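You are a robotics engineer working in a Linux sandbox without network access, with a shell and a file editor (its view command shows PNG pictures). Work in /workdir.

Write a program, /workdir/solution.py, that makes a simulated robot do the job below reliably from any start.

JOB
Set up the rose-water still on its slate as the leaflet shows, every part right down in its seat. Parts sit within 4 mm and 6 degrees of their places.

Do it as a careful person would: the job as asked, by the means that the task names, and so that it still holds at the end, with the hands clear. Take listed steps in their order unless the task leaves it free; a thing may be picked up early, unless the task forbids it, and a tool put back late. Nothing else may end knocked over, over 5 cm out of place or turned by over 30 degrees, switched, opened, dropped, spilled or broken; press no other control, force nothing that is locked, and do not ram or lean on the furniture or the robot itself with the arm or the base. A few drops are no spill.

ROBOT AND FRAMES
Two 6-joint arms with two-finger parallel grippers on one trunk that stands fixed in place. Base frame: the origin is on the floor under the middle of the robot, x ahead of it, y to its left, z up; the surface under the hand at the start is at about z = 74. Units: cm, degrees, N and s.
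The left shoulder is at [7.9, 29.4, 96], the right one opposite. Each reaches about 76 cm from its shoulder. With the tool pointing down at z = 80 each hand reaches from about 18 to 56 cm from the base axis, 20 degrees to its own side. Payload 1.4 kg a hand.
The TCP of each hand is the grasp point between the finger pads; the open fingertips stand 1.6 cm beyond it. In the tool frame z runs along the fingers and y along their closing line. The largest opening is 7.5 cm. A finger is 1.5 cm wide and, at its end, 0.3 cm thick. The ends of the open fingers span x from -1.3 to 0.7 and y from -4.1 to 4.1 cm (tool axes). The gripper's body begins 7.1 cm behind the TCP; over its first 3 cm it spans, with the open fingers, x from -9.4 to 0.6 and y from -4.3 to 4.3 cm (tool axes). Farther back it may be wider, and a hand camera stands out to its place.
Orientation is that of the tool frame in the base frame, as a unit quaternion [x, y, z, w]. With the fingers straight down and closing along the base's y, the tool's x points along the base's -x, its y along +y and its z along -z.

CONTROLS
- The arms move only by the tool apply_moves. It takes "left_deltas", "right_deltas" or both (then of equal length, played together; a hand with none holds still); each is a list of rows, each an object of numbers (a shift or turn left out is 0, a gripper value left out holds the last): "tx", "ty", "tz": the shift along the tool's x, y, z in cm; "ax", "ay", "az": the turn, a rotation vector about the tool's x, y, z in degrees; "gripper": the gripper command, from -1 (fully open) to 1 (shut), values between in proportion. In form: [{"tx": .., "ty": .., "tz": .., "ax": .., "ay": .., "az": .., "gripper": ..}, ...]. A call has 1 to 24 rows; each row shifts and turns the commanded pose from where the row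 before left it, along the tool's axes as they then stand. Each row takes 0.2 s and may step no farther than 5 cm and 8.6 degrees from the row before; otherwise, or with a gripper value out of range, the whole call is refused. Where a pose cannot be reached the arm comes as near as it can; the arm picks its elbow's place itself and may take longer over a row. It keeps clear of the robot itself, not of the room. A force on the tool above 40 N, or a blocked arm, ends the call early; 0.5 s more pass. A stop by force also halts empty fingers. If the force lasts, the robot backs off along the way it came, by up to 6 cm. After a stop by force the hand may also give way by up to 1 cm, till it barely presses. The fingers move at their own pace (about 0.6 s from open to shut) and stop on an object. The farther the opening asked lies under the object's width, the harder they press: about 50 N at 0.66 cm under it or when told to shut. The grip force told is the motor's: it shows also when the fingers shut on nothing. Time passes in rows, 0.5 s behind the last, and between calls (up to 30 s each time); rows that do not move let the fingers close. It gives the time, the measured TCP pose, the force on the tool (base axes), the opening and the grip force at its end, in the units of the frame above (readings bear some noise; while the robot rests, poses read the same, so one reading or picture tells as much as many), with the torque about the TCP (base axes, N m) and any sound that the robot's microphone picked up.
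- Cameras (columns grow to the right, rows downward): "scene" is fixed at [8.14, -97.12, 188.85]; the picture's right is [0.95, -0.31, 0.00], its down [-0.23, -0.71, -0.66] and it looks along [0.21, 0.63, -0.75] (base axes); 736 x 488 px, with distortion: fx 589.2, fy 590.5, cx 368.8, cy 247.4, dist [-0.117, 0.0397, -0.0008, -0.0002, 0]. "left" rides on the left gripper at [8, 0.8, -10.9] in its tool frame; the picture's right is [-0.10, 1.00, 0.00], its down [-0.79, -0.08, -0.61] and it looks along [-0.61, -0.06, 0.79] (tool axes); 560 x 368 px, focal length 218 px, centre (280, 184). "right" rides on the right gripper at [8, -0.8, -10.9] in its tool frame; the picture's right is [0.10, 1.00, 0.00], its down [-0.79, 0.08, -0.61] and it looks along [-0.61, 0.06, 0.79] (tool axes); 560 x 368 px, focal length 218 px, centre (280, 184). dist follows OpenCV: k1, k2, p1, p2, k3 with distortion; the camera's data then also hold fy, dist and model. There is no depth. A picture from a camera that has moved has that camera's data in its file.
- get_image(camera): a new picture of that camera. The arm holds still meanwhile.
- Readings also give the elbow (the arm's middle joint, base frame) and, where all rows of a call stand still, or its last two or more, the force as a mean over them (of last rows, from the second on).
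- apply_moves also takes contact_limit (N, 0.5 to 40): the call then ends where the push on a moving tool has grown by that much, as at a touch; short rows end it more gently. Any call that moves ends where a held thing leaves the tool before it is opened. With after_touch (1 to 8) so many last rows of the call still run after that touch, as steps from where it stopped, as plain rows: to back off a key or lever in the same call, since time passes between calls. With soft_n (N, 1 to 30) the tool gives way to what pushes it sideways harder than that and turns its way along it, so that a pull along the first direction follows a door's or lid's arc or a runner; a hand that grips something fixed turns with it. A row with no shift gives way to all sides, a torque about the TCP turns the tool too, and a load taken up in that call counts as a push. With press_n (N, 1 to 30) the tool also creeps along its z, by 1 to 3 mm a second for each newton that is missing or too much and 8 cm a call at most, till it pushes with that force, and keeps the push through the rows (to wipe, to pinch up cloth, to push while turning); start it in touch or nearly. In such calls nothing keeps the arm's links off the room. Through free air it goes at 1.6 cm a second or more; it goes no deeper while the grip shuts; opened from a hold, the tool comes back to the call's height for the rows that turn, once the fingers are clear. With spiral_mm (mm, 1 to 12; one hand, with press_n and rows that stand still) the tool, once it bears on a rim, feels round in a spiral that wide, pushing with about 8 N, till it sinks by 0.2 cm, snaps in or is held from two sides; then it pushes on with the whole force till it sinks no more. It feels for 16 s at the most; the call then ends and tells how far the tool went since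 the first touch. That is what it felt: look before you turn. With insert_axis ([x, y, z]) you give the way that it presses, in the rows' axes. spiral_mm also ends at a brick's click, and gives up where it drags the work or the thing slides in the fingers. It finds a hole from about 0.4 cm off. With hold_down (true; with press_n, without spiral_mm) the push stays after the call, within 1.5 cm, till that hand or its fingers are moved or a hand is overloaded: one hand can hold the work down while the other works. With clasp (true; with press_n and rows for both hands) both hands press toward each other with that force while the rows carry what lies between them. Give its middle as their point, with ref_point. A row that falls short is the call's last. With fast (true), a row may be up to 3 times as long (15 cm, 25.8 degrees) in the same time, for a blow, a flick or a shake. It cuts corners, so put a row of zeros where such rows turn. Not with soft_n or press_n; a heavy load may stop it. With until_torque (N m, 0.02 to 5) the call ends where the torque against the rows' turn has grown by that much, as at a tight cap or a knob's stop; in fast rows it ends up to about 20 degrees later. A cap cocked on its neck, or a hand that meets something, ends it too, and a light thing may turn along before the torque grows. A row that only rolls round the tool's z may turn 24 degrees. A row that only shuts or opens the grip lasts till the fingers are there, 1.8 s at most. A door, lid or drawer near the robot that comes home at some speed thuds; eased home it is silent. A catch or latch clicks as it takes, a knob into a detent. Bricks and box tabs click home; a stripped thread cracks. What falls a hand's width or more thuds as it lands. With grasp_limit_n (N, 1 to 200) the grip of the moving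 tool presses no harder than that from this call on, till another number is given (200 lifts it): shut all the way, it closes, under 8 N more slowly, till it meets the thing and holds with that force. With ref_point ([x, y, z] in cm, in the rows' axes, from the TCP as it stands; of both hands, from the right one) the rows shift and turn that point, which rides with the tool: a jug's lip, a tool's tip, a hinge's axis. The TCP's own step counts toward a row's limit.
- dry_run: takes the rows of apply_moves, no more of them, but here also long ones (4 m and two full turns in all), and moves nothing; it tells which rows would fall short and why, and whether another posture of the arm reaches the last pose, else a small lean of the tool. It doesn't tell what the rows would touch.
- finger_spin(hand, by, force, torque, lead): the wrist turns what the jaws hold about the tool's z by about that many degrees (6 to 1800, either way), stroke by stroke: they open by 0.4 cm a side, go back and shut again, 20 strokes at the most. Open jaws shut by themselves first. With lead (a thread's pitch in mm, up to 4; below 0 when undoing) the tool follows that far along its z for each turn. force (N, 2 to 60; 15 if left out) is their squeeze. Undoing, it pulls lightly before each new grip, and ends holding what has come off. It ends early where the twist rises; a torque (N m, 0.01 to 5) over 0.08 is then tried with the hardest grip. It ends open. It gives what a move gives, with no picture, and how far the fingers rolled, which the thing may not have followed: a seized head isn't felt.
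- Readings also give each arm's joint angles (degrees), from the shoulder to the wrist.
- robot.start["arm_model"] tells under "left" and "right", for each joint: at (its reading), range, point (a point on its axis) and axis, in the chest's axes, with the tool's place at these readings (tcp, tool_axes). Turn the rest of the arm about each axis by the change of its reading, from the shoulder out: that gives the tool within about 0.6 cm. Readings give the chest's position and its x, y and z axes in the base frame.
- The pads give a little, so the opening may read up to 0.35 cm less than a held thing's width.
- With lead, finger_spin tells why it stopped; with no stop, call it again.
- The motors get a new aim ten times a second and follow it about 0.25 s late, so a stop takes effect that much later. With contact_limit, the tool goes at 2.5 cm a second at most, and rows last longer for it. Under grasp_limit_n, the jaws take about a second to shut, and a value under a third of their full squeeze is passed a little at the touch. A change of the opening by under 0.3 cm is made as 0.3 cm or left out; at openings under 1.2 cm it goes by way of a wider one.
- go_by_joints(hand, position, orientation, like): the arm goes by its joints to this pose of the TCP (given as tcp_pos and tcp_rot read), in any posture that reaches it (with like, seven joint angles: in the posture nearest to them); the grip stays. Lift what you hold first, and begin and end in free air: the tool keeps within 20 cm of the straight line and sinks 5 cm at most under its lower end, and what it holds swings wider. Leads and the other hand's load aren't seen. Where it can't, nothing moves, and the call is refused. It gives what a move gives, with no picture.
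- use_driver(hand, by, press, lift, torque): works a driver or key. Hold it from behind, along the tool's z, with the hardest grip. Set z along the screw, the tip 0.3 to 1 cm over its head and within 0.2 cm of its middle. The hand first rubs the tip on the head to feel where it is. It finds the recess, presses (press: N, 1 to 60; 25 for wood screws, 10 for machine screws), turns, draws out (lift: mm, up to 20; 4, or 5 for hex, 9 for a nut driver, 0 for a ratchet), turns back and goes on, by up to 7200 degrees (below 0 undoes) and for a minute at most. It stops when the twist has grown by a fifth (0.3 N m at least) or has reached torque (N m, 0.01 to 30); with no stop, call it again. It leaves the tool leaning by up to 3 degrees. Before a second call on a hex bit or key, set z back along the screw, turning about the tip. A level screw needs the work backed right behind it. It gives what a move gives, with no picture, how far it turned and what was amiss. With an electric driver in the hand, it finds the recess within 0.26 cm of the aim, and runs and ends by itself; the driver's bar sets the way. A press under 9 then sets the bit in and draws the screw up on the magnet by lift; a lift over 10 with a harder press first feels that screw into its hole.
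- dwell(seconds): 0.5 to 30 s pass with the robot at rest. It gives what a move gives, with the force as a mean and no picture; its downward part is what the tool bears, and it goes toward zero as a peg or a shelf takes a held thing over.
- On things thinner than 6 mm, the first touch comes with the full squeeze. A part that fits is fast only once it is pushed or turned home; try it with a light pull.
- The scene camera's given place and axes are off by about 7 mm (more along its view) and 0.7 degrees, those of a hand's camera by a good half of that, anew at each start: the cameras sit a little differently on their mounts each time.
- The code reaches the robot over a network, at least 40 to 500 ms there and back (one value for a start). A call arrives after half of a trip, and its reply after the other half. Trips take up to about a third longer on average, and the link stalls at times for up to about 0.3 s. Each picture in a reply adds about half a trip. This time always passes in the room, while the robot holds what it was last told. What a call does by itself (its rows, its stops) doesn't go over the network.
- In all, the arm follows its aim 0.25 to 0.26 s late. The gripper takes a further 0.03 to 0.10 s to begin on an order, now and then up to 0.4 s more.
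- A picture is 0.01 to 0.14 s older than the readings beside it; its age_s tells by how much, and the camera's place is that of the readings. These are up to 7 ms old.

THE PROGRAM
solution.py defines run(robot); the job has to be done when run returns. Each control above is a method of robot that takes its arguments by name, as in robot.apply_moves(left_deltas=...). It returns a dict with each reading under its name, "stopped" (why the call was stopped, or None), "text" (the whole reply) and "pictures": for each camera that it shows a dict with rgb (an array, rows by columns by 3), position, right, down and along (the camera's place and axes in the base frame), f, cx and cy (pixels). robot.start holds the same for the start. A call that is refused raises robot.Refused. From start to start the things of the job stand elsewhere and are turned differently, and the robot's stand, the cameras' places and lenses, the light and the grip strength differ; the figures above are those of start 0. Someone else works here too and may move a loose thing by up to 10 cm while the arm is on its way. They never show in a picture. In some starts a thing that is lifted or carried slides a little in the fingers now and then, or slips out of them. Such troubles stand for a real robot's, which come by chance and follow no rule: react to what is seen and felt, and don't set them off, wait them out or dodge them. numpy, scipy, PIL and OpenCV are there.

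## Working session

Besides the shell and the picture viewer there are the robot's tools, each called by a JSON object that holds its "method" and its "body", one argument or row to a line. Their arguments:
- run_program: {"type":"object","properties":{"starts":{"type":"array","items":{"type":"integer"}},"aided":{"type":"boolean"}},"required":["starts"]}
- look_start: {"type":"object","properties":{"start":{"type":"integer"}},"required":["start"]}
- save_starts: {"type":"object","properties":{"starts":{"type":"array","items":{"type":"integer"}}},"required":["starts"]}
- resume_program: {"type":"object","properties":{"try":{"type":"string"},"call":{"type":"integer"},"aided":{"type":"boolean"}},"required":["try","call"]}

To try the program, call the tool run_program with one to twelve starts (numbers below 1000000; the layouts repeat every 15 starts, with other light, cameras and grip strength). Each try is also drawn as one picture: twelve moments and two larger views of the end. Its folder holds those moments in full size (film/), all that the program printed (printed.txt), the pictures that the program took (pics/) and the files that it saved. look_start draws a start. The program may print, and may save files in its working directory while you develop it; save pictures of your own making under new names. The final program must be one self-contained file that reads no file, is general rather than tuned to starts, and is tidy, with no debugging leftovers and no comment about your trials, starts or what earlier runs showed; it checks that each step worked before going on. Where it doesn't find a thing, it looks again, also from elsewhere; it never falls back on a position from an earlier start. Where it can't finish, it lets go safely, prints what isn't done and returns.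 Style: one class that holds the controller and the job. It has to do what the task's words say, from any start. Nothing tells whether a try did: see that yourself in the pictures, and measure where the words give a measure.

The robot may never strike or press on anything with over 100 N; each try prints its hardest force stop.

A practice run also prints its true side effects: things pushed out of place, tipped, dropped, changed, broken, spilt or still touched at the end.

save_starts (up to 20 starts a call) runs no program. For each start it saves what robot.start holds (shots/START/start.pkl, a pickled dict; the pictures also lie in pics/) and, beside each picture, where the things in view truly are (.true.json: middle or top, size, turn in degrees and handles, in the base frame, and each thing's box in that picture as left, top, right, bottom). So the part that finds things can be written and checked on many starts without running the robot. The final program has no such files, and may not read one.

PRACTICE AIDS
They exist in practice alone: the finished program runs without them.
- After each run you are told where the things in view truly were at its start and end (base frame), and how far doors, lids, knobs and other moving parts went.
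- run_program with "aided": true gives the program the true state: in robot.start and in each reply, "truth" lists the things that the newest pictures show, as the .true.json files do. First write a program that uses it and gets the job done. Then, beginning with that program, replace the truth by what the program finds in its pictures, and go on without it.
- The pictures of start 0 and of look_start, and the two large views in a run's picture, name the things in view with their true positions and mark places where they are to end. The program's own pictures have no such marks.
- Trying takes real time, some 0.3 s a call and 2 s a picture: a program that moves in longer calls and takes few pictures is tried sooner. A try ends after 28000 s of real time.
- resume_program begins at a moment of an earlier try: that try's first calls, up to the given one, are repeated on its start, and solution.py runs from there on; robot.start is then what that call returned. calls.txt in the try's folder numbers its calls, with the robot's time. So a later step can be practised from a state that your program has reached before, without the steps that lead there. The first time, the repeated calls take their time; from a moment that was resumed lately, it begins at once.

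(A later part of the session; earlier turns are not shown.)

```bash
cd /workdir && cat src/g_see.py src/h_find.py
```

```text
    # ------------------------------------------------------------------------------------------------- seeing

    def shoot(self, arm):
        """A new view from a hand's camera."""
        picture = self.robot.get_image(camera=arm.name)['pictures'][arm.name]
        q = backward(arm, self.camera_reading(picture) @ inv(arm.mount))
        arm.q = arm.q if np.isnan(q).any() else q
        rgb = np.asarray(picture['rgb'])
        return Record(arm=arm, q={a.name: a.q for a in self.arms}, width={a.name: a.width for a in self.arms},
                      f=picture['f'], middle=np.array([picture['cx'], picture['cy']]) - 0.5, rgb=rgb,
                      size=np.array(rgb.shape[1::-1]), tones=tones(rgb), maps={}, support={})

    def stage(self, view):
        """All that the view's camera may see: the pose of each from the camera, and its twists for the state."""
        hands = {arm.name: self.hand_link(arm, view.q[arm.name]) for arm in self.arms}
        view.T, A_camera = self.linked(hands[view.arm.name], view.arm.mount, slice(view.arm.at.stop - 6, view.arm.at.stop))
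        links = {}
        for name, (T, A) in hands.items():
            for side, body in self.fingers.items():
                links[name, side] = body, T @ pose(Y * side * view.width[name] / 2), A
            links[name, 0] = self.palm, T, A
        for name, thing in self.things.items():
            if thing.T is not None:
                parent = hands[thing.holder.name] if thing.holder else self.parent_link(None)
                links[name] = thing.body, *self.linked(parent, thing.T, thing.at)
        return {key: Record(key=key, body=body, T=inv(view.T) @ T, A=adjoint(inv(T)) @ (A - A_camera))
                for key, (body, T, A) in links.items()}

    def hidden(self, view, items, points):
        """Which points, given from the camera, are out of the picture or behind something."""
        out = ~in_frame(view, points)
        other = self.other(view.arm)
        balls = self.balls(other, view.q[other.name], view.width[other.name])[FINGER_BALLS:]
        centres, far = carry(inv(view.T), balls[:, :3]), norm(points, axis=1, keepdims=True)
        along = np.clip(points @ centres.T / far, 0, far)
        out |= ((centres ** 2).sum(1) - 2 * along * (points @ centres.T / far) + along ** 2 < balls[:, 3] ** 2).any(1)
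        for item in items.values():
            centre = carry(item.T, [item.body.centre])[0]
            along = np.clip(points @ centre / far[:, 0], 0, far[:, 0])
            live = np.flatnonzero(~out & (norm(points * along[:, None] / far - centre, axis=1) < item.body.radius + 0.2))
            if len(live):
                back = inv(item.T)
                out[live] = blocked(item.body, back[:3, 3], carry(back, points[live]))
        return out

    def show_edges(self, view, items, only=None):
        """Gives each item the edge points that it shows in the view; returns the items that show enough."""
        drawn = []
        for item in items.values():
            centre = carry(item.T, [item.body.centre])[0]
            aside = angle(centre, Z) - np.degrees(np.arcsin(min(item.body.radius / norm(centre), 1)))
            if aside < 57 and (item.key == only if only else item.body is not self.palm and item.key != LEAFLET):
                edges = outline(item.body, inv(item.T)[:3, 3])
                item.edges = edges[np.arange(len(edges)) * 0.618 % 1 < 32 / norm(centre)]
                drawn.append(item)
        if not drawn:
            return []
        out = self.hidden(view, items, np.vstack([carry(item.T, item.edges[:, :3]) for item in drawn]))
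        for item, gone in zip(drawn, np.split(out, np.cumsum([len(item.edges) for item in drawn]))):
            item.edges = item.edges[~gone]
        return [item for item in drawn if len(item.edges) >= 12]

    def line_up(self, view):
        """Moves the state roughly onto the picture wherever it is too unsure for matching edge by edge."""
        kept = self.P
        shown = self.show_edges(view, self.stage(view))
        groups = {}
        for item in shown:
            thing = self.things.get(item.key)
            loose = thing and (thing.holder or thing.name in view.doubted)
            groups.setdefault(item.key if loose else item.key[0] if thing is None else 'table', []).append(item)
        for key in sorted(groups, key=lambda key: (key != view.arm.name, key != 'table')):
            now = self.stage(view)
            lead = now[max(groups[key], key=lambda item: len(item.edges)).key]
            offsets = [inv(lead.T) @ now[item.key].T for item in groups[key]]
            edges = np.vstack([np.c_[carry(T, item.edges[:, :3]), item.edges[:, 3:] @ T[:3, :3].T]
                               for T, item in zip(offsets, groups[key])])
            covariance = lead.A @ self.P @ lead.A.T
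            J = pixel_slopes(view, lead.T, edges[:, :3], edge_normals(view, lead.T, edges)[1])
            if ((J @ covariance) * J).sum(1).mean() > 1 and len(edges) >= 30:
                found = match_edges([(view, lead.T, edges)], covariance * 1.5, self.rng)
                self.learn(lead.A, found, sigmas(0.01, 0.03))
        self.P = kept

    def absorb(self, view, doubted=()):
        """Updates the state from a view's edges, and notes how well each thing in it is borne out."""
        for arm in self.arms:
            T = forward(arm, view.q[arm.name])[0]
            travel = untwist(inv(arm.seen_at) @ T)
            memory = np.exp(-norm(travel[:3]) / 25 - norm(travel[3:]))
            at = np.arange(len(self.x))[arm.at][WANDER]
            self.x[at] *= memory
            self.P[at] *= memory
            self.P[:, at] *= memory
            self.P[np.ix_(at, at)] += (1 - memory ** 2) * ARM_ERRORS[3]
            arm.seen_at = T
        prior, view.doubted = self.x.copy(), doubted
        self.line_up(view)
        shown = self.show_edges(view, self.stage(view))
        for item in shown:
            item.pixels, item.normals = edge_normals(view, item.T, item.edges)
            item.offsets, item.weights = edge_peaks(view.tones, item.pixels, item.normals)
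            item.share, item.slack = crowding(item.pixels), np.zeros(6)
        for blur in (1.5, 1.5, 1.2, 1, 0.8, 0.8, 0.7, 0.7):
            now, info, pull = self.stage(view), np.zeros_like(self.P), np.zeros_like(self.x)
            for item in shown:
                item.T, item.A = now[item.key].T, now[item.key].A
                self.weigh_edges(view, item, blur)
                info += item.A.T @ item.info @ item.A
                pull += item.A.T @ item.pull
            P = np.linalg.solve(np.eye(len(self.x)) + self.P @ info, self.P)
            step = prior + P @ (pull + info @ (self.x - prior)) - self.x
            self.x = self.x + step
            for item in shown:
                item.slack = item.play @ (item.pull - item.info @ item.A @ step)
        self.P = (P + P.T) / 2
        self.settle_state()
        view.support = {item.key: Record(share=item.support, length=item.share.sum()) for item in shown}
        return view

    @staticmethod
    def weigh_edges(view, item, blur):
        """What an item's edges say about its pose from the camera, allowing for faults of its model."""
        T = item.T @ twist(item.slack)
        shift = ((project(view, carry(T, item.edges[:, :3])) - item.pixels) * item.normals).sum(1)
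        near = item.weights * np.exp(-0.5 * ((item.offsets - shift[:, None]) / blur) ** 2)
        total = near.sum(1)
        error = (near * item.offsets).sum(1) / np.maximum(total, 1e-9) - shift
        weight = item.share * total / (total + 0.15)
        item.support = weight.sum() / item.share.sum()
        weight *= 0.6 * np.clip((item.support - 0.25) / 0.15, 0, 1)
        J = pixel_slopes(view, T, item.edges[:, :3], item.normals)
        info = J.T @ (J * weight[:, None])
        middle = item.edges[:, :3].mean(0)
        ray, size = inv(T)[:3, 3] - middle, 0.5 + norm(item.edges[:, :3].std(0))
        play = sigmas(0.015 + 0.0012 * norm(ray), 2 / size)
        play[:3, :3] += np.outer(ray, ray) * ((0.025 + 0.0008 * norm(ray)) / size) ** 2
        item.play = adjoint(pose(middle)) @ play @ adjoint(pose(middle)).T
        soften = inv(np.eye(6) + info @ item.play)
        item.info, item.pull = soften @ info, soften @ (J.T @ (weight * error) + info @ item.slack)

    def look(self, arm, *doubted):
        return self.absorb(self.shoot(arm), [thing.name for thing in doubted])

    # ------------------------------------------------------------------------------------------------ finding

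    def prepare(self, view):
        """Gives a view its colours against the table's, and weights for the pixels that nothing known explains."""
        view.items = self.stage(view)
        if not hasattr(view, 'tint'):
            points = carry(inv(view.T), grid(np.arange(32, 85, 1.5), np.arange(-62, 63, 1.5), [TABLE]))
            points = points[~self.hidden(view, view.items, points)]
            if len(points) > 150:
                view.arm.table.append(np.median(sample(view.rgb, project(view, points)), axis=0))
            view.tint = tint(view.rgb, np.median(view.arm.table, axis=0))
        masks = np.zeros((2, *view.rgb.shape[:2]), np.float32)
        for item in view.items.values():
            for shell in item.body.shells:
                points = carry(item.T, shell)
                pixels = project(view, points[points[:, 2] > 1]).round().clip(-9999, 9999).astype(np.int32)
                if len(pixels) > 2:
                    cv2.fillConvexPoly(masks[int(item.key == SLATE)], cv2.convexHull(pixels), 1)
        covered, slate = (cv2.dilate(mask, np.ones((3, 3))) for mask in masks)
        view.open = (1 - covered) * (1 - slate * paint_share(view, 'slate'))

    def sights(self, thing, T, views, most=5):
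        """The best views of a thing at the pose T, each with the thing's pose from the camera and its edges."""
        sights = []
        centre = carry(T, [thing.body.centre])[0]
        for view in sorted(views, key=lambda view: norm(view.T[:3, 3] - centre)):
            item = Record(key=thing.name, body=thing.body, T=inv(view.T) @ T)
            if len(sights) < most and self.show_edges(view, {**view.items, thing.name: item}, thing.name):
                sights.append((view, item.T, item.edges))
        return sights

    def rate(self, thing, T, views):
        """The share of a thing's edges at the pose T that the views bear out."""
        found, length = 0, 15
        for view, seen, edges in self.sights(thing, T, views):
            pixels, normals = edge_normals(view, seen, edges)
            offsets, weights = edge_peaks(view.tones, pixels, normals, 2)
            near, share = (weights * np.exp(-offsets ** 2)).sum(1), crowding(pixels)
            found, length = found + share @ (near / (near + 0.15)), length + share.sum()
        return found / length

    def refine(self, thing, T, views, shift):
        """The pose near T at which a thing's edges fit the views best."""
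        swing = 1 if abs(T[2, 2]) > 0.99 and thing.name not in UNROUND else min(45 / thing.body.radius, 9)
        flat = adjoint(pose(R=T[:3, :3].T))
        covariance = flat @ sigmas([shift, shift, 0.15], [0.7, 0.7, swing]) @ flat.T
        for scale in (1, 0.1):
            sights = self.sights(thing, T, views)
            if sights:
                T = T @ twist(match_edges(sights, covariance * scale, self.rng, 700))
        return T

    def guesses(self, thing, views, allowed, fallen):
        """Likely poses of a thing by its colours, each with its merit."""
        rests = resting_poses(thing.name, thing.body) if thing.name in STEPS else [np.eye(4)]
        if not fallen:
            rests = [T for T in rests if T[2, 2] > 0.99 or thing.name in TIPPY and T[2, 2] > -0.99]
        guesses = [(0.4, self.things[rest].T @ seat) for name, rest, seat in STANDS
                   if name == thing.name and self.things[rest].T is not None]
        if guesses and not fallen or not rests:
            return guesses
        step = np.clip(60 / thing.body.radius, 4, 30)
        stances = [spin(a) @ T for T in rests
                   for a in np.arange(0, UNROUND.get(thing.name, [1])[0] if abs(T[2, 2]) > 0.99 else 360, step)]
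        tall = 1 if thing.name == LEAFLET else max(carry(T, thing.body.cloud)[:, 2].max() for T in rests)
        volume = paint_volume(views, set(thing.body.paint), int(tall / CELL) + 3)
        fits = np.array([paint_fit(volume, thing.body, T) for T in stances]) * allowed
        least = max(0.08, 0.5 * fits.max())
        while len(guesses) < (6 if len(rests) > 1 else 3) and fits.max() > least:
            k, i, j = np.unravel_index(fits.argmax(), fits.shape)
            guesses.append((fits.max(), pose([*(FIELD_CORNER + CELL * np.array([i, j])), TABLE]) @ stances[k]))
            alike = [angle(T[:3, 2], stances[k][:3, 2]) < 50 for T in stances]
            fits[alike, max(i - 6, 0):i + 7, max(j - 6, 0):j + 7] = 0
        return guesses

    def search(self, things, views, near=None, fallen=False):
        """Looks for things in views, or only near a place; those found get their poses, the best borne out first."""
        for thing in things:
            thing.T = None
        for view in views:
            self.prepare(view)
        allowed = (self.inland > 1.2) & (CELLS[:, 0] < 87) & (self.free_space(CELLS + Z, self.world()) > 0)
        if near is not None:
            allowed &= norm(CELLS[:, :2] - near[:2], axis=1) < 15
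        offers = []
        for thing in things:
            for merit, T in self.guesses(thing, views, allowed.reshape(FIELD_SIZE), fallen):
                T = self.refine(thing, T, views, 0.8 + 0.04 * thing.body.radius)
                if thing.name in UNROUND:
                    spins = T @ spin(np.array(UNROUND[thing.name][1]))
                    T = self.refine(thing, max(spins, key=lambda T: self.rate(thing, T, views)), views, 0.25)
                rating = self.rate(thing, T, views) - 0.04 * (1 - T[2, 2])
                offers.append(Record(thing=thing, T=T, merit=merit, rating=rating))
        self.offers = offers
        for offer in sorted(offers, key=lambda offer: -offer.rating - 0.5 * offer.merit):
            thing = offer.thing
            rivals = self.world(*[rest for name, rest, _ in STANDS if name == thing.name])
            crowded = self.free_space(carry(offer.T, thing.body.skin[::5, :3]) + 0.7 * Z, rivals) < 0
            if thing.T is None and offer.rating > 0.33 and crowded.mean() < 0.1:
                self.put(thing, offer.T, self.standing(offer.T, 0.3))

    @staticmethod
    def standing(T, shift):
        """The covariance of a thing that rests at about the pose T."""
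        flat = adjoint(pose(R=T[:3, :3].T))
        upright = T[2, 2] > 0.99
        return flat @ sigmas([shift, shift, 0.03 if upright else 0.1], [0.15, 0.15, 3] if upright else 3) @ flat.T

    def anchor(self, views):
        """Finds the slate while the cameras' true poses are still unknown; tells whether that worked."""
        slate, tries = self.things[SLATE], []
        for view in views:
            self.prepare(view)
            tries += [(merit, view, T) for merit, T in self.guesses(slate, [view], True, False)[:1]]
        x, P, results = self.x.copy(), self.P.copy(), []
        for _, view, T in sorted(tries, key=lambda t: -t[0])[:3]:
            for flip in (0, 180):
                self.x, self.P = x.copy(), P.copy()
                self.put(slate, T @ spin(flip), sigmas([7, 7, 0.02], [0.05, 0.05, 5]))
                item = self.stage(view)[SLATE]
                self.learn(skew(unit(inv(item.T)[:3, 3])) @ item.A[:3], np.zeros(3), np.eye(3))
                shares = [self.absorb(v).support.get(SLATE) for v in [view] + [t[1] for t in tries if t[1].arm is view.arm][:2]]
                borne = sum((s.share - 0.3) * s.length for s in shares if s) / sum([s.length for s in shares if s], 100)
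                results.append(Record(borne=borne, x=self.x, P=self.P, T=slate.T))
        self.results = results
        best = max(results, key=lambda result: result.borne, default=None)
        good = best is not None and best.borne > 0.15
        self.x, self.P, slate.T = (best.x, best.P, best.T) if good else (x, P, None)
        return good

    def reconcile(self, views):
        """Works out the arms' errors and the things' poses anew from the views, starting from what is known."""
        self.P = block_diag(*[0.25 * part for part in ARM_ERRORS] * 2, np.zeros((len(self.x) - 60,) * 2))
        for thing in self.things.values():
            if thing.T is not None:
                self.put(thing, thing.T, self.standing(thing.T, 0.5))
        for view in sorted(views, key=lambda view: -sum(s.length for key, s in view.support.items() if key in self.things)):
            self.absorb(view)

    def take_stock(self, views):
        """Finds what isn't known yet in the views, the large things first."""
        if self.things[SLATE].T is None:
            if not self.anchor(views):
                return
            slate = self.things[SLATE].T[:3, 3]
            for view in sorted(views, key=lambda view: angle(view.T[:3, 2], slate - view.T[:3, 3])):
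                self.prepare(self.absorb(view))
            self.inland = table_top(views)
        for names in ROUNDS + [list(self.things)]:
            wanted = [self.things[name] for name in names if self.things[name].T is None]
            if wanted:
                self.search(wanted, views)
                if names is ROUNDS[1] or names is ROUNDS[-1]:
                    self.reconcile(views)

    def inspect(self, target, count=3):
        """Views of a place from several sides."""
        views = []
        for arm in sorted(self.arms, key=lambda arm: (arm.held is not None, norm(arm.root - target))):
            if len(views) == count or arm.held:
                break
            self.park(self.other(arm))
            self.open_to(arm, 0.4)
            for q in self.viewpoints(arm, target, [58, 45, 70], [33, 40, 48], self.other_balls(arm))[:60]:
                eye = (self.posture(arm, q)[0] @ arm.mount)[:3, 3]
                if len(views) < count and all(angle(eye - target, view.T[:3, 3] - target) > 20 for view in views):
                    path = self.route(arm, q)
                    if path is not None:
                        self.follow(arm, path)
                        views.append(self.look(arm))
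        return views

    def missing(self):
        return [thing for thing in self.things.values() if thing.T is None]

    def survey(self):
        """Looks over the whole table from both hands, and again from elsewhere for what that doesn't show."""
        views = []
        for swerve in (0, 9):
            for arm in self.arms:
                self.park(self.other(arm))
                self.open_to(arm, 0.4)
                for heading, *spot in SURVEY:
                    self.travel(arm, self.around_root(arm, heading + swerve, *spot))
                    views.append(self.shoot(arm))
                    if self.inland is not None:
                        self.absorb(views[-1])
            self.take_stock(views)
            if self.inland is not None:
                break
        else:
            raise Setback('the slate is nowhere to be seen')
        tried = []
        while any(thing.name in STEPS for thing in self.missing()) and len(tried) < 6:
            hints = [offer.T[:3, 3] for offer in sorted(self.offers, key=lambda offer: -offer.merit)[:2]]
            places = hints + list(grid([72, 45], [-30, 30, 0, -55, 55], [TABLE]))
            tried.append(next(p for p in places if all(norm(p - before) > 12 for before in tried)))
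            closer = self.inspect(tried[-1] + 2 * Z)
            self.search(self.missing(), closer, tried[-1], fallen=len(tried) > 2)
            views += closer
            if self.missing():
                self.search(self.missing(), views, fallen=len(tried) > 2)
```

```bash
cd /workdir && cat src/i_plan.py src/j_move.py src/k_job.py src/z_run.py
```

```text
    # ----------------------------------------------------------------------------------------------- planning

    def balls(self, arm, q, width, held=None):
        """The balls of an arm in the base frame, for one posture or many; those of a held thing come last."""
        T, joints, _ = self.posture(arm, q)
        sets = [hand_balls(arm.side, width)]
        if held is not None:
            points = held.body.cloud[spread(held.body.cloud, 1.1)]
            sets.append(np.c_[carry(held.T, points), np.tile([0.15, 0.6], (len(points), 1))])
        sets = [np.concatenate([carry(T, b[:, :3]), np.broadcast_to(b[:, 3:], q.shape[:-1] + (len(b), 2))], -1)
                for b in sets]
        return np.concatenate([sets[0], link_balls(joints)] + sets[1:], -2)

    def world(self, *without):
        """The poses of the things that stand free, but for those named."""
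        return {name: t.T for name, t in self.things.items() if t.T is not None and not t.holder and name not in without}

    def free_space(self, points, world, others=None, table=TABLE):
        """How far points are from the table, the robot's beam, the things of a world and some other balls."""
        flat = points.reshape(-1, 3)
        d = np.minimum(np.where(flat[:, 0] > 25, flat[:, 2] - table, box_distance(flat, [25, -99, 0], [200, 99, table])),
                       box_distance(flat, [-30, -45, 0], [15, 45, 91]))
        low, high = flat.min(0), flat.max(0)
        for name, T in world.items():
            body = self.things[name].body
            if box_distance(carry(T, [body.centre])[0], low, high) < body.radius + 9:
                local = carry(inv(T), flat)
                bound = box_distance(local, body.low, body.high)
                near = bound < np.minimum(d, 8)
                bound[near] = body.distance(local[near])
                d = np.minimum(d, bound)
        if others is not None:
            near = box_distance(flat, others[:, :3].min(0), others[:, :3].max(0)) < 14
            d[near] = np.minimum(d[near], ball_distance(flat[near], others))
        return d.reshape(points.shape[:-1])

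    def gaps(self, arm, q, width, world, held=None, others=None):
        """For postures q the gap round each ball of the arm, and the balls."""
        balls = self.balls(arm, q, width, held)
        gaps = self.free_space(balls[..., :3], world, others) - balls[..., 3]
        for link in (ARM_BALLS - 3, ARM_BALLS - 2, ARM_BALLS - 1):
            own = norm(balls[..., :3] - balls[..., link, None, :3], axis=-1) - balls[..., 3] - 4
            own[..., HAND_BALLS:ARM_BALLS] = np.inf
            gaps = np.minimum(gaps, own)
        return gaps, balls

    def other_balls(self, arm):
        other = self.other(arm)
        balls = self.balls(other, other.q, other.width, other.held)
        return balls[np.r_[0:FINGER_BALLS:5, FINGER_BALLS:ARM_BALLS, ARM_BALLS:len(balls):4]]

    def tightness(self, arm, T, width, world):
        """The cost of putting the hand at the poses T with these openings; inf where it can't go."""
        q = self.joints_for(arm, T)
        cost = np.where(np.isfinite(strain(q)), 0.0, np.inf)
        for w in np.unique(width):
            some = np.isfinite(cost) & (width == w)
            if some.any():
                gaps, balls = self.gaps(arm, q[some], w, world)
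                worst = (gaps / balls[..., 4]).min(-1)
                cost[some] = np.where(worst > 0.2, 5 * np.maximum(1 - worst, 0) ** 2 + np.maximum(1 - worst / 3, 0), np.inf)
        return cost

    def reach_costs(self, arm, name, T, rise, wanted=True):
        """The cost of each grip on a part at T for the arm's joints alone, there and so much higher."""
        grips = self.things[name].grips
        hands = T @ grips.T
        cost = np.full(hands.shape[:2], np.inf)
        lowest = carry(hands, [[8.6, 0.85 * arm.side, -11.7], [0, 4, -8.5], [0, -4, -8.5]])[..., 2].min(-1)
        some = wanted & (hands[..., 2, 2] < 0.3) & (lowest > TABLE + 1.6)
        some &= (hands[..., :2, 2] * (hands[..., :2, 3] - arm.root[:2])).sum(-1) > -15
        cost[some] = sum(strain(self.joints_for(arm, pose(h * Z) @ hands[some])) for h in (0, rise)) / 2
        return cost + ((angle(hands[..., :3, 2], -Z) - 38) / 45) ** 2 + grips.cost / 2

    def grip_costs(self, arm, name, T, rise, world, wanted=True):
        """The full cost of each grip on a part at T, and the way by which the open hand comes and goes."""
        grips = self.things[name].grips
        cost = self.reach_costs(arm, name, T, rise, wanted)
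        ways = np.zeros(cost.shape + (3,))
        width = np.broadcast_to(opening(grips.gap), cost.shape)
        hands, without, within = T @ grips.T, {k: v for k, v in world.items() if k != name}, {**world, name: T}
        for lift, things in ((0, within), (rise / 2, without), (rise, without)):
            some = np.isfinite(cost)
            cost[some] += self.tightness(arm, pose(lift * Z) @ hands[some], width[some], things) * (0.3 if lift else 1)
        some = np.isfinite(cost)
        options = np.array([unit(up * Z - back * hands[some][:, :3, 2]) for up, back in ((0, 1), (1, 1.001), (1, 0))])
        tight = np.array([np.max([self.tightness(arm, pose(far * way) @ hands[some], width[some], within) * share
                                  for far, share in ((1, 1), (2.5, 1), (APPROACH, 2))], axis=0) for way in options])
        cost[some] += tight.min(0) / 2
        ways[some] = options[tight.argmin(0), np.arange(some.sum())]
        return cost, ways

    def fold(self, name, cost):
        """The least of the costs of grips that are alike by the part's symmetry."""
        return cost.reshape(STEPS[name].turns or SPINS, -1, cost.shape[1]).min(0)

    def transfer(self, name, source, target, world):
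        """The best way to carry a part in one grip between two places, each a pose and the rise needed there."""
        best, copies = None, STEPS[name].turns or SPINS
        for arm in self.arms:
            usable = np.isfinite(sum(self.fold(name, self.reach_costs(arm, name, *end)) for end in (source, target)))
            ends = []
            for end in (source, target):
                ends.append(self.grip_costs(arm, name, *end, world, np.tile(usable, (copies, 1))))
                usable = usable & np.isfinite(self.fold(name, ends[-1][0]))
            total = sum(self.fold(name, cost) for cost, _ in ends)
            if total.min() < (best.cost if best else np.inf):
                turn_, kind = np.unravel_index(total.argmin(), total.shape)
                like = np.arange(turn_, SPINS, len(total))
                take, give = (like[cost[like, kind].argmin()] for cost, _ in ends)
                grips = self.things[name].grips
                best = Record(arm=arm, cost=total.min(), grip=grips.T[take, kind], gap=grips.gap[kind],
                              way=ends[0][1][take, kind], rise=source[1], target=target[0], clear=target[1],
                              spin=spin((give - take) * 360 / SPINS), exit=ends[1][1][give, kind])
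        return best

    def seat_pose(self, name):
        """Where a part is to end: on its base as that stands, or will stand, and in line with the slate."""
        def under(base):
            return self.things[base].T if base == SLATE or base in self.seated else self.seat_pose(base)

        R = self.things[SLATE].T[:3, :3]
        if name == PIPE:
            a, b = carry(under(HELMET), [6.8 * Z])[0], carry(under(COIL), [11.8 * Z])[0]
            x = unit(b - a + 5 * R[:, 2])
            y = unit(np.cross(R[:, 2], x))
            return pose((a + b) / 2 - 3.7 * R[:, 2], np.c_[x, y, np.cross(x, y)])
        base, seat = under(STEPS[name].base), STEPS[name].seat
        return pose(carry(base, [seat[:3, 3] + STEPS[name].fit * Z])[0] - STEPS[name].fit * R[:, 2], R)

    def world_before(self, name):
        """The poses of the free things as they will be when it is a part's turn."""
        earlier = list(STEPS)[:list(STEPS).index(name)]
        return {**self.world(), **{part: self.seat_pose(part) for part in earlier if part not in self.seated}}

    def staging(self, name, now, later):
        """The best first move of a part, in the world now, to a spot from which it can be seated later."""
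        thing, copies = self.things[name], STEPS[name].turns or SPINS
        source, target = (thing.T, LIFT), (self.seat_pose(name), STEPS[name].clear)
        rests = [T for T in resting_poses(name, thing.body) if T[2, 2] > -0.99]
        rest = min(rests, key=lambda T: T[2, 2]) if name in TIPPY else rests[0]
        rest = pose(-carry(rest, [thing.body.centre])[0] * [1, 1, 0]) @ rest
        cells = CELLS[(self.inland > thing.body.radius + 4) & (CELLS[:, 0] < 64) & (CELLS[:, :2] % 2 == 0).all(1)]
        room = np.min([self.free_space(cells + h * Z, {k: T for k, T in world.items() if k != name}, table=0)
                       for h in (1, 6, 11) for world in (now, later)], axis=0) - thing.body.radius
        order = np.argsort(-np.minimum(room, 7))[:(room > 1.5).sum()]
        order = order[spread(cells[order], 7)]
        ends = [[self.fold(name, self.grip_costs(arm, name, *end, world)[0]) for arm in self.arms]
                for end, world in ((source, now), (target, later))]
        usable = [np.tile(np.isfinite(a) | np.isfinite(b), (copies, 1)) for a, b in zip(*ends)]
        spots = []
        for i in order:
            for heading in np.arange(0, 360, 30) if name in TIPPY or STEPS[name].turns else [0]:
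                T = pose(cells[i]) @ spin(heading) @ rest
                here = [self.fold(name, self.reach_costs(arm, name, T, LIFT, some)) for arm, some in zip(self.arms, usable)]
                cost = sum(min((a + b).min() for a, b in zip(end, here)) for end in ends)
                spots.append((cost + max(6 - room[i], 0) / 2, T))
        best = None
        for tried, (rough, T) in enumerate(sorted(spots, key=lambda spot: spot[0])[:40]):
            if rough >= (best.total if best else np.inf) or best and tried > 7:
                break
            onward = self.transfer(name, (T, LIFT), target, later)
            plan = onward and self.transfer(name, source, (T, LIFT), now)
            if plan and plan.cost + onward.cost < (best.total if best else np.inf):
                best = Record(**vars(plan), total=plan.cost + onward.cost, onward=onward)
        return best

    def route(self, arm, goal):
        """Postures, one for each row, that take the arm to the goal clear of everything; None if there are none."""
        world, others = self.world(), self.other_balls(arm)
        nodes = [arm.q, goal]
        for T in self.posture(arm, np.array(nodes))[0]:
            inward = unit((arm.root - T[:3, 3]) * [1, 1, 0])
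            shifts = grid([0, 4, 9, 16, 26], [0, 7, 15, 25])[1:] @ [Z, inward]
            nodes += list(self.joints_for(arm, pose(np.vstack([shifts, -7 * T[:3, 2], -14 * T[:3, 2]])) @ T))
            nodes += list(self.joints_for(arm, np.array([
                pose(arm.root + turn(Z, a) @ [r, 0, z], tool_turn(a, angle(T[:3, 2], -Z)))
                for a in (-35, 0, 35) for r, z in ((27, 2), (36, 16))])))
        nodes = np.array([q for i, q in enumerate(nodes) if i < 2 or np.isfinite(strain(q))])
        gaps, balls = self.gaps(arm, nodes, arm.width, world, arm.held, others)
        room = gaps.min(1)
        keep = (room > 1) | (np.arange(len(nodes)) < 2)
        nodes, marks = nodes[keep], balls[keep][:, [0, HAND_BALLS - 3, HAND_BALLS], :3]
        lengths = norm(marks[:, None] - marks, axis=-1).max(-1) + 0.1 * abs(nodes[:, None] - nodes).max(-1)
        costs, tried = lengths * 1.4 + 3, {}
        for attempt in range(150):
            if attempt == 45:
                costs = np.array([[c if (i, j) in tried else 4 * c for j, c in enumerate(row)] for i, row in enumerate(costs)])
            before = dijkstra(np.where(np.isfinite(costs), costs, 0), indices=0, return_predecessors=True)[1]
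            chain = [1]
            while chain[0] > 0:
                chain.insert(0, before[chain[0]])
            if chain[0] < 0:
                return None
            legs = list(zip(chain, chain[1:]))
            if all(leg in tried for leg in legs):
                return self.pace(arm, *map(np.concatenate, zip(*[tried[leg] for leg in legs])))
            for i, j in set(legs) - set(tried):
                t = np.linspace(0, 1, int(lengths[i, j] / 1.2) + 3)
                path = nodes[i] + t[:, None] * (nodes[j] - nodes[i])
                gaps, balls = self.gaps(arm, path, arm.width, world, arm.held, others)
                gap, least = gaps.min(1), np.ones(len(t))
                for end, away in ((0, t), (1, 1 - t)):
                    if end in (i, j):
                        least = np.minimum(least, room[end] - 0.15 + 0.06 * away * lengths[i, j])
                low = (balls[..., 2] - balls[..., 3]).min(1) < TABLE + 14
                toll = 1 + 12 * np.maximum(1 - gap / 4, 0) ** 2 + 0.6 * low
                costs[i, j] = lengths[i, j] * toll.mean() + 3 if (gap >= least).all() else np.inf
                tried[i, j] = path, gap
        return None

    def pace(self, arm, path, gap):
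        """Spaces postures along a path for rows: slow where room is short and toward both ends."""
        T = forward(arm, path)[0]
        shift = norm(np.diff(T[:, :3, 3], axis=0), axis=1)
        swing = np.degrees(Rotation.from_matrix((inv(T[:-1]) @ T[1:])[:, :3, :3]).magnitude())
        run = np.cumsum(np.maximum(shift, swing * 0.55))
        speed = np.clip(np.minimum(0.8 * gap[1:], 0.9 + 0.35 * np.minimum(run, run[-1] - run)), 0.8, 3.2)
        rows = np.r_[0, np.cumsum(np.diff(run, prepend=0) / speed + 1e-6)]
        at = np.linspace(0, rows[-1], int(rows[-1]) + 2)[1:]
        return np.array([np.interp(at, rows, q) for q in path.T]).T

    def viewpoints(self, arm, target, elevations, distances, others, across=None):
        """Postures from which the camera has a free look at a point, best first; best across the given direction."""
        world = self.world()
        heading, elevation, far, aside = grid(np.arange(-120, 121, 12), elevations, distances, [-25, 0, 25]).T
        R = tool_turn(heading + aside, 90 - elevation - 15)
        rays = tool_turn(heading, 90 - elevation)[..., 2]
        eyes = target - far[:, None] * rays
        q = self.joints_for(arm, pose(eyes - R @ arm.mount[:3, 3], R))
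        cost = strain(q) + far / 12 + abs(aside) / 100 + abs(elevation - elevations[0]) / 40
        if across is not None:
            cost += 3 * (unit(rays[:, :2]) @ unit(across[:2])) ** 2
        some = np.argsort(cost)[:min(np.isfinite(cost).sum(), 260)]
        q, cost = q[some], cost[some]
        room = self.gaps(arm, q, 0.5, world, others=others)[0].min(1)
        line = target + np.linspace(0.14, 1, 14)[:, None] * (eyes[some, None] - target)
        beside = {name: T for name, T in world.items() if norm(T[:2, 3] - target[:2]) > 2}
        sight = self.free_space(line, beside, others).min(1)
        cost += np.where(room > 2.5, np.maximum(5 - room, 0) / 2, np.inf) + 1.2 * np.maximum(2 - sight, 0)
        return q[np.argsort(cost)[:np.isfinite(cost).sum()]]

    # ------------------------------------------------------------------------------------------------- moving

    def send(self, arm, rows, **options):
        reply = self.read(self.robot.apply_moves(**{arm.name + '_deltas': rows}, **options))
        if reply['stopped']:
            arm.aim = arm.q - arm.sag
        return reply

    def follow(self, arm, path, trust=0.5):
        """Takes the arm through postures. Each joint is aimed ahead by what its friction and sag keep it behind."""
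        aims, lag = [arm.aim], arm.q - arm.aim
        for move, q in zip(np.diff(np.vstack([arm.q, path]), axis=0), path):
            lag = lag + (arm.sag - np.sign(move) * STICTION - lag) * np.minimum(abs(move) / 0.1, 1)
            T = forward(arm, np.array([aims[-1], q - lag]))[0]
            size = untwist(inv(T[0]) @ T[1])
            count = int(max(norm(size[:3]) / 4.5, np.degrees(norm(size[3:])) / 8)) + 1
            aims += list(np.linspace(aims[-1], q - lag, count + 1)[1:])
        T = forward(arm, np.array(aims))[0]
        steps = [untwist(move) for move in inv(T[:-1]) @ T[1:]]
        rows = [dict(zip(('tx', 'ty', 'tz', 'ax', 'ay', 'az'), np.r_[s[:3], np.degrees(s[3:])].tolist())) for s in steps]
        for first in range(0, len(rows), 24):
            arm.aim = aims[min(first + 24, len(rows))]
            stopped = self.send(arm, rows[first:first + 24])['stopped']
            if stopped:
                raise Setback(f'the {arm.name} arm was stopped: {stopped}')
        arm.sag = np.clip(arm.sag + trust * (arm.q - path[-1]), -4, 4)

    def glide(self, arm, T, speed=0.7, trust=0.8):
        """Takes the hand straight to the pose T, by so many cm a row."""
        start = self.hand(arm)
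        move = untwist(inv(start) @ T)
        count = int(max(norm(move[:3]), 14 * norm(move[3:])) / speed) + 2
        shares = 1 - (1 - np.arange(1, count + 1) / count) ** 1.3
        path = self.joints_for(arm, np.array([start @ twist(move * share) for share in shares]))
        if not (abs(path - (LOWEST + HIGHEST) / 2) < (HIGHEST - LOWEST) / 2 + 3).all():
            raise Setback(f'the {arm.name} hand can\'t reach there')
        self.follow(arm, path, trust)

    def travel(self, arm, goal):
        path = self.route(arm, goal)
        if path is None:
            raise Setback(f'no clear way for the {arm.name} arm')
        self.follow(arm, path)

    def open_to(self, arm, width):
        if abs(arm.width - width) > 0.3:
            self.send(arm, [{'gripper': float(1 - width / 3.75)}])

    def around_root(self, arm, heading, far, height, pitch, aim=None):
        """The posture with the hand so far out toward a heading, which counts outward from straight ahead."""
        p = arm.root + turn(Z, arm.side * heading) @ [far, 0, height - arm.root[2]]
        return self.joints_for(arm, pose(p, tool_turn(arm.side * (heading if aim is None else aim), pitch)))

    def park(self, arm):
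        goal = self.around_root(arm, 25, 26, 101, 15)
        if abs(arm.q - goal).max() > 5:
            self.travel(arm, goal)


    # ------------------------------------------------------------------------------------------------ handling

    def plan(self, name):
        """The next move of a part: to its seat if one grip will do, else to a spot for a new grip."""
        thing, world = self.things[name], self.world()
        direct = self.transfer(name, (thing.T, LIFT), (self.seat_pose(name), STEPS[name].clear), world)
        if direct and direct.cost < 6:
            return direct
        staged = self.staging(name, world, world)
        if not direct and not staged:
            raise Setback(f'no grip reaches both the {name} and its seat')
        return staged if not direct or staged and staged.total + 2.5 < direct.cost else direct

    def confirm(self, arm, thing):
        """Looks at a thing, which has to be where it is thought to be."""
        support = self.look(arm, thing).support.get(thing.name)
        if support and support.share < 0.33:
            raise Setback(f'the {thing.name} isn\'t where it was')

    def pick(self, thing, plan):
        arm = plan.arm
        self.park(self.other(arm))
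        self.open_to(arm, opening(plan.gap))
        self.travel(arm, self.joints_for(arm, pose(APPROACH * plan.way) @ thing.T @ plan.grip))
        self.loosen(thing, self.standing(thing.T, 0.2))
        for far in (2, 0):
            self.confirm(arm, thing)
            self.glide(arm, pose(far * plan.way) @ thing.T @ plan.grip, 0.6)
        self.confirm(arm, thing)
        for _ in range(3):
            miss = (inv(self.hand(arm)) @ thing.T @ plan.grip)[:3, 3]
            if norm(miss) > 0.16:
                self.glide(arm, thing.T @ plan.grip)
        self.send(arm, [{'gripper': 1.0}], grasp_limit_n=SQUEEZE.get(thing.name, 40))
        if not -0.6 < arm.width - plan.gap < 0.4:
            raise Setback(f'the fingers missed the {thing.name}')
        self.hand_over(thing, arm)
        self.loosen(thing, sigmas(0.12, 1.5))
        self.glide(arm, pose(plan.rise * Z) @ self.hand(arm), 0.8, trust=1)
        self.confirm(arm, thing)

    def watch(self, helper, target, hands):
        """Puts the free hand's camera where it sees a place from across the view of the hand that works there."""
        arm = self.other(helper)
        others = np.vstack([self.other_balls(helper), *self.balls(arm, self.joints_for(arm, hands), 7, arm.held)[:, ::2]])
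        across = target - (hands[0] @ arm.mount)[:3, 3]
        self.open_to(helper, 0.4)
        for q in self.viewpoints(helper, target, [32, 22, 45, 58], [21, 26, 32, 40, 50], others, across)[:6]:
            path = self.route(helper, q)
            if path is not None:
                return self.follow(helper, path)

    def lower(self, thing, plan):
        arm, helper, step = plan.arm, self.other(plan.arm), STEPS[thing.name]

        def hand(height):
            return pose(height * Z) @ self.seat_pose(thing.name) @ plan.spin @ inv(thing.T)

        self.watch(helper, self.seat_pose(thing.name)[:3, 3] + step.fit * Z, np.array([hand(0), hand(step.clear)]))
        self.travel(arm, self.joints_for(arm, hand(step.clear)))
        for height in (step.fit + 1.5, step.fit + 0.5):
            self.loosen(thing, sigmas(0.04, 0.5))
            self.confirm(arm, thing)
            self.confirm(helper, thing)
            self.glide(arm, hand(height), 0.5)
        self.confirm(arm, thing)
        self.confirm(helper, thing)
        for _ in range(4):
            if norm((hand(0) @ thing.T - self.place(thing))[:2, 3]) > 0.06:
                self.glide(arm, hand(step.fit + 0.5))
        self.glide(arm, hand(-0.4), 0.25, trust=0)
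        self.confirm(arm, thing)
        self.confirm(helper, thing)

    def release(self, thing, plan):
        arm = plan.arm
        self.glide(arm, self.hand(arm), trust=0)
        self.hand_over(thing, None)
        self.open_to(arm, opening(plan.gap))
        self.glide(arm, pose(APPROACH * plan.exit) @ self.hand(arm), 0.7)
        self.loosen(thing, sigmas(0.12, 1.5))
        self.confirm(arm, thing)
        self.confirm(self.other(arm), thing)

def run(robot):
    StillBuilder(robot).work()
```

```bash
cd /workdir && cat dev.py devrun.py lay.py t19.py t21.py t12.py vw.py runs/010_start0/solution.py; ls runs
```

```text
"dev helpers: replay, truth, overlays"
from still import *
import pickle,json,vw,time,sys,glob
np.set_printoptions(precision=2,suppress=True,linewidth=200)
def truth_pose(o,body=None):
    return pose([*o['centre'][:2],o['foot_top_z'][0]],turn(Z,o['yaw']))
def truths(s):
    T={}
    for c in ('scene','left','right'):
        for o in json.load(open(f'/workdir/shots/{s%15}/pics/000_{c}.true.json'))['things']: T[o['name']]=o
    return T
def overlay(J,view,scale=2,only=None,crop=None,gamma=.8):
    im=((view.rgb[...,::-1]/255.)**gamma*255).astype(np.uint8); o=np.zeros(2)
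    shown=J.show_edges(view,J.stage(view))
    if crop is not None:
        c,span=crop; c=carry(inv(view.T),[c])[0]; u=project(view,c); h=span*view.f/c[2]/2; scale=scale/(2*h); o=u-h
        im=cv2.warpAffine(im,np.array([[scale,0,-o[0]*scale],[0,scale,-o[1]*scale]]),(int(round(2*h*scale)),)*2,flags=cv2.INTER_CUBIC)
    else:
        im=cv2.warpAffine(im,np.array([[scale,0,0],[0,scale,0]],float),(int(560*scale),int(368*scale)),flags=cv2.INTER_CUBIC)
    for it in shown:
        if only is not None and it.key not in only: continue
        for u in (project(view,carry(it.T,it.edges[:,:3]))-o)*scale:
            if abs(u).max()<4000: cv2.circle(im,(int(u[0]*16),int(u[1]*16)),13,(255,255,0),-1,cv2.LINE_AA,4)
    return np.ascontiguousarray(im[::-1,::-1])
def short(k): return k.split()[-1][:4] if isinstance(k,str) and 'rest' not in k else k[:4] if isinstance(k,str) else k[0][0]+'+-'[k[1]<0]
def sup(view): return ' '.join('%s %.2f/%d'%(short(k),s.share,s.length) for k,s in view.support.items())
"dev wrapper: logs looks and calls"
from dev import *
import os
class Dev(StillBuilder):
    def __init__(s,robot):
        s.nshot=0; s.t=0; s.calls=[]; s.truth={}; super().__init__(robot); os.makedirs('snap',exist_ok=True)
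    def read(s,reply):
        s.t=reply.get('time_s',0); s.last=reply; return super().read(reply)
    def state(s):
        return dict(x=s.x.copy(),P=s.P.copy(),seated=list(s.seated),inland=None if s.inland is None else s.inland.astype(np.float16),things={n:(t.T,t.holder and t.holder.name) for n,t in s.things.items()},
          arms={a.name:{k:v for k,v in vars(a).items() if k!='held'} for a in s.arms})
    def restore(s,d):
        s.x=d['x'].copy(); s.P=d['P'].astype(float); s.seated=list(d['seated']); s.inland=d.get('inland'); A={a.name:a for a in s.arms}
        for a in s.arms: vars(a).update(d['arms'][a.name]); a.held=None; a.table=list(a.table)
        for n,(T,h) in d['things'].items():
            t=s.things[n]; t.T=T; t.holder=A.get(h)
            if h: A[h].held=t
    def shoot(s,arm):
        g=s.robot.get_image; box=[]
        class Spy:
            def get_image(_,**k): box.append(g(**k)); return box[0]
        r=s.robot; s.robot=Spy()
        try: v=super().shoot(arm)
        finally: s.robot=r
        for o in box[0].get('truth',[]): s.truth[o['name']]=o
        s.nshot+=1; v.n=s.nshot
        d={k:x for k,x in vars(v).items() if k not in('arm','tones','maps','rgb')}; d['arm']=arm.name
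        pickle.dump(dict(view=d,state=s.state(),truth=box[0].get('truth'),t=s.t,jpg=cv2.imencode('.png',v.rgb)[1]),open('snap/%03d.pkl'%v.n,'wb'))
        return v
    def load(s,run,n,restore=True):
        d=pickle.load(open('%s/snap/%03d.pkl'%(run,n),'rb'))
        if restore: s.restore(d['state'])
        v=Record(**d['view']); v.arm=s.arms[v.arm=='right']; v.rgb=cv2.imdecode(d['jpg'],1); v.tones=tones(v.rgb); v.maps={}; v.truth=d['truth']; return v
class Null:
    def __init__(s,start=0): s.start=pickle.load(open(f'/workdir/shots/{start}/start.pkl','rb'))
def offline(start=0,cls=Dev):
    J=cls.__new__(cls); J.nshot=0; J.t=0; J.calls=[]; J.truth={}; StillBuilder.__init__(J,Null(start)); return J
def save(J,tag): pickle.dump(J.state(),open('snap/%s.pkl'%tag,'wb'))
"offline builder with the things of a layout at their true places"
from devrun import *
def layout(s):
    J=offline(s); R={int(r.split('start')[1])%15:r for r in glob.glob('/workdir/runs/*') if os.path.exists(r+'/found.pkl')}
    if s in R:
        J.restore(pickle.load(open(R[s]+'/found.pkl','rb'))); J.x[:60]=0; return J
    TT=truths(s)
    if SLATE not in TT: return None
    for n,o in TT.items(): J.put(J.things[n],truth_pose(o),sigmas(.05,.1))
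    S=J.things[SLATE].T; J.put(J.things[LEAFLET],pose([S[0,3]+18,S[1,3],74],turn(Z,-93)),sigmas(.05,.1))
    if DRILLED not in TT and WICK in TT: J.put(J.things[DRILLED],truth_pose(TT[WICK])@pose([9.75,0,-2.4]),sigmas(.05,.1))
    J.inland=np.minimum(np.minimum(CELLS[:,0]-S[0,3]+26.5,68-abs(CELLS[:,1]-S[1,3])),20).clip(0)
    return J
from lay import *
f=lambda p,T:'%s%.1f/%d'%(p.arm.name[0],p.cost,angle((T@p.grip)[:3,2],-Z))
for s in map(int,sys.argv[1:]):
    J=layout(s); out=[]; t=time.time()
    if J is None: continue
    for n in (WICK,COIL,COLUMN,DIAL):
        th=J.things[n]; st=STEPS[n]
        if th.T is None: out.append(short(n)+' ?'); continue
        W=J.world_before(n); p=J.transfer(n,(th.T,4),(J.seat_pose(n),st.clear),W)
        if p: out.append(short(n)+' '+f(p,th.T))
        if not p or p.cost>6:
            o='%s(%d,%d)'%(short(n).upper(),*th.T[:2,3])
            for tag,now in (('late',W),('early',J.world())):
                p=J.staging(n,now,W)
                if p: o+=' %s %s>(%d,%d,%d)>%s'%(tag,f(p,th.T),*p.target[:2,3],np.degrees(np.arctan2(*p.target[1::-1,2])),f(p.onward,p.target)); break
            out.append(o)
    print(s,'%.0fs'%(time.time()-t),' | '.join(out),flush=True)
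"overlay crops: run, then snap:thing:span ..."
from devrun import *
J=offline(0); ims=[]; N={short(n):n for n in J.things}
for a in sys.argv[2:]:
    n,name,span=a.split(':'); v=J.load(sys.argv[1],int(n)); J.absorb(v); th=J.things[N[name]]
    c=carry(J.place(th),[th.body.centre])[0]
    ims+=[vw.label(overlay(J,v,420,only=o,crop=(c,float(span))),a) for o in ([],None)]
vw.sheet(ims,4)
from devrun import *
J=offline(0); ims=[]
for n in range(3,17):
    v=J.load(sys.argv[1],n); ims.append(vw.label(cv2.resize(v.rgb[::-1,::-1,::-1],(420,276),interpolation=cv2.INTER_AREA),str(n)))
vw.sheet(ims,4)
from kin import *
import pickle
def virt(c,target,span,n=360,interp=cv2.INTER_CUBIC):
    "upright virtual view centred on target; span in cm at the target's distance"
    p=np.array(c['position']); a=np.array(target)-p; D=np.linalg.norm(a); a/=D
    r=unit(np.cross(a,[0,0,1])); d=np.cross(a,r)
    u,v=np.meshgrid(*[(np.arange(n)-n/2+.5)*span/n]*2)
    m=proj(c,p+D*a+u[...,None]*r+v[...,None]*d).reshape(n,n,2).astype(np.float32)
    im=cv2.remap(np.ascontiguousarray(c['rgb'][...,::-1]),m[...,0],m[...,1],interp)
    return im,dict(position=p,right=r,down=d,along=a,f=D*n/span,cx=n/2-.5,cy=n/2-.5)
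def sheet(ims,cols,path='v/a.png'):
    ims=list(ims)
    while len(ims)%cols: ims.append(ims[0]*0)
    cv2.imwrite(path,np.vstack([np.hstack(ims[i:i+cols]) for i in range(0,len(ims),cols)]))
def label(im,t): 
    im=np.ascontiguousarray(im); cv2.putText(im,t,(3,13),0,.45,(0,0,0),3); cv2.putText(im,t,(3,13),0,.45,(255,255,255),1); return im
import sys; sys.path.insert(0,'/workdir')
from devrun import *
class D(Dev):
    ncall=0; cur=None
    def off(s):
        th=s.cur
        if th is None: return ''
        T=s.place(th); G=s.seat_pose(th.name); return 'off %s tilt %.1f'%(T[:3,3]-G[:3,3],angle(T[:3,2],Z))
    def glide(s,arm,T,*a,**k):
        super().glide(arm,T,*a,**k); H=s.hand(arm)
        print('  glide err',H[:3,3]-T[:3,3],'%.1f'%np.degrees(norm(untwist(inv(T)@H)[3:])),'F',np.array(s.last[arm.name+'_ft_force']),s.off())
    def look(s,arm,*d):
        v=super().look(arm,*d); print(' look',v.n,arm.name[0],*['%.2f/%d'%(v.support[t.name].share,v.support[t.name].length) for t in d if t.name in v.support],s.off()); return v
def run(robot):
    J=D(robot); t=time.time(); J.survey(); save(J,'survey'); print('survey %.0f'%(time.time()-t),[t.name for t in J.missing()])
    for n in list(STEPS)[:3]:
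        th=J.things[n]; J.cur=None; p=J.plan(n); print(n,p.arm.name,'%.1f'%p.cost)
        J.pick(th,p); print(' width',p.arm.width); J.cur=th; J.lower(th,p); J.release(th,p); J.seated.append(n)
002_start3
003_start0
004_start0
005_start0
006_start0
007_start0
008_start2
008_start5
009_start11
009_start13
009_start19
009_start27
009_start3
009_start8
010_start0
011_start0
011_start21
012_start21
```

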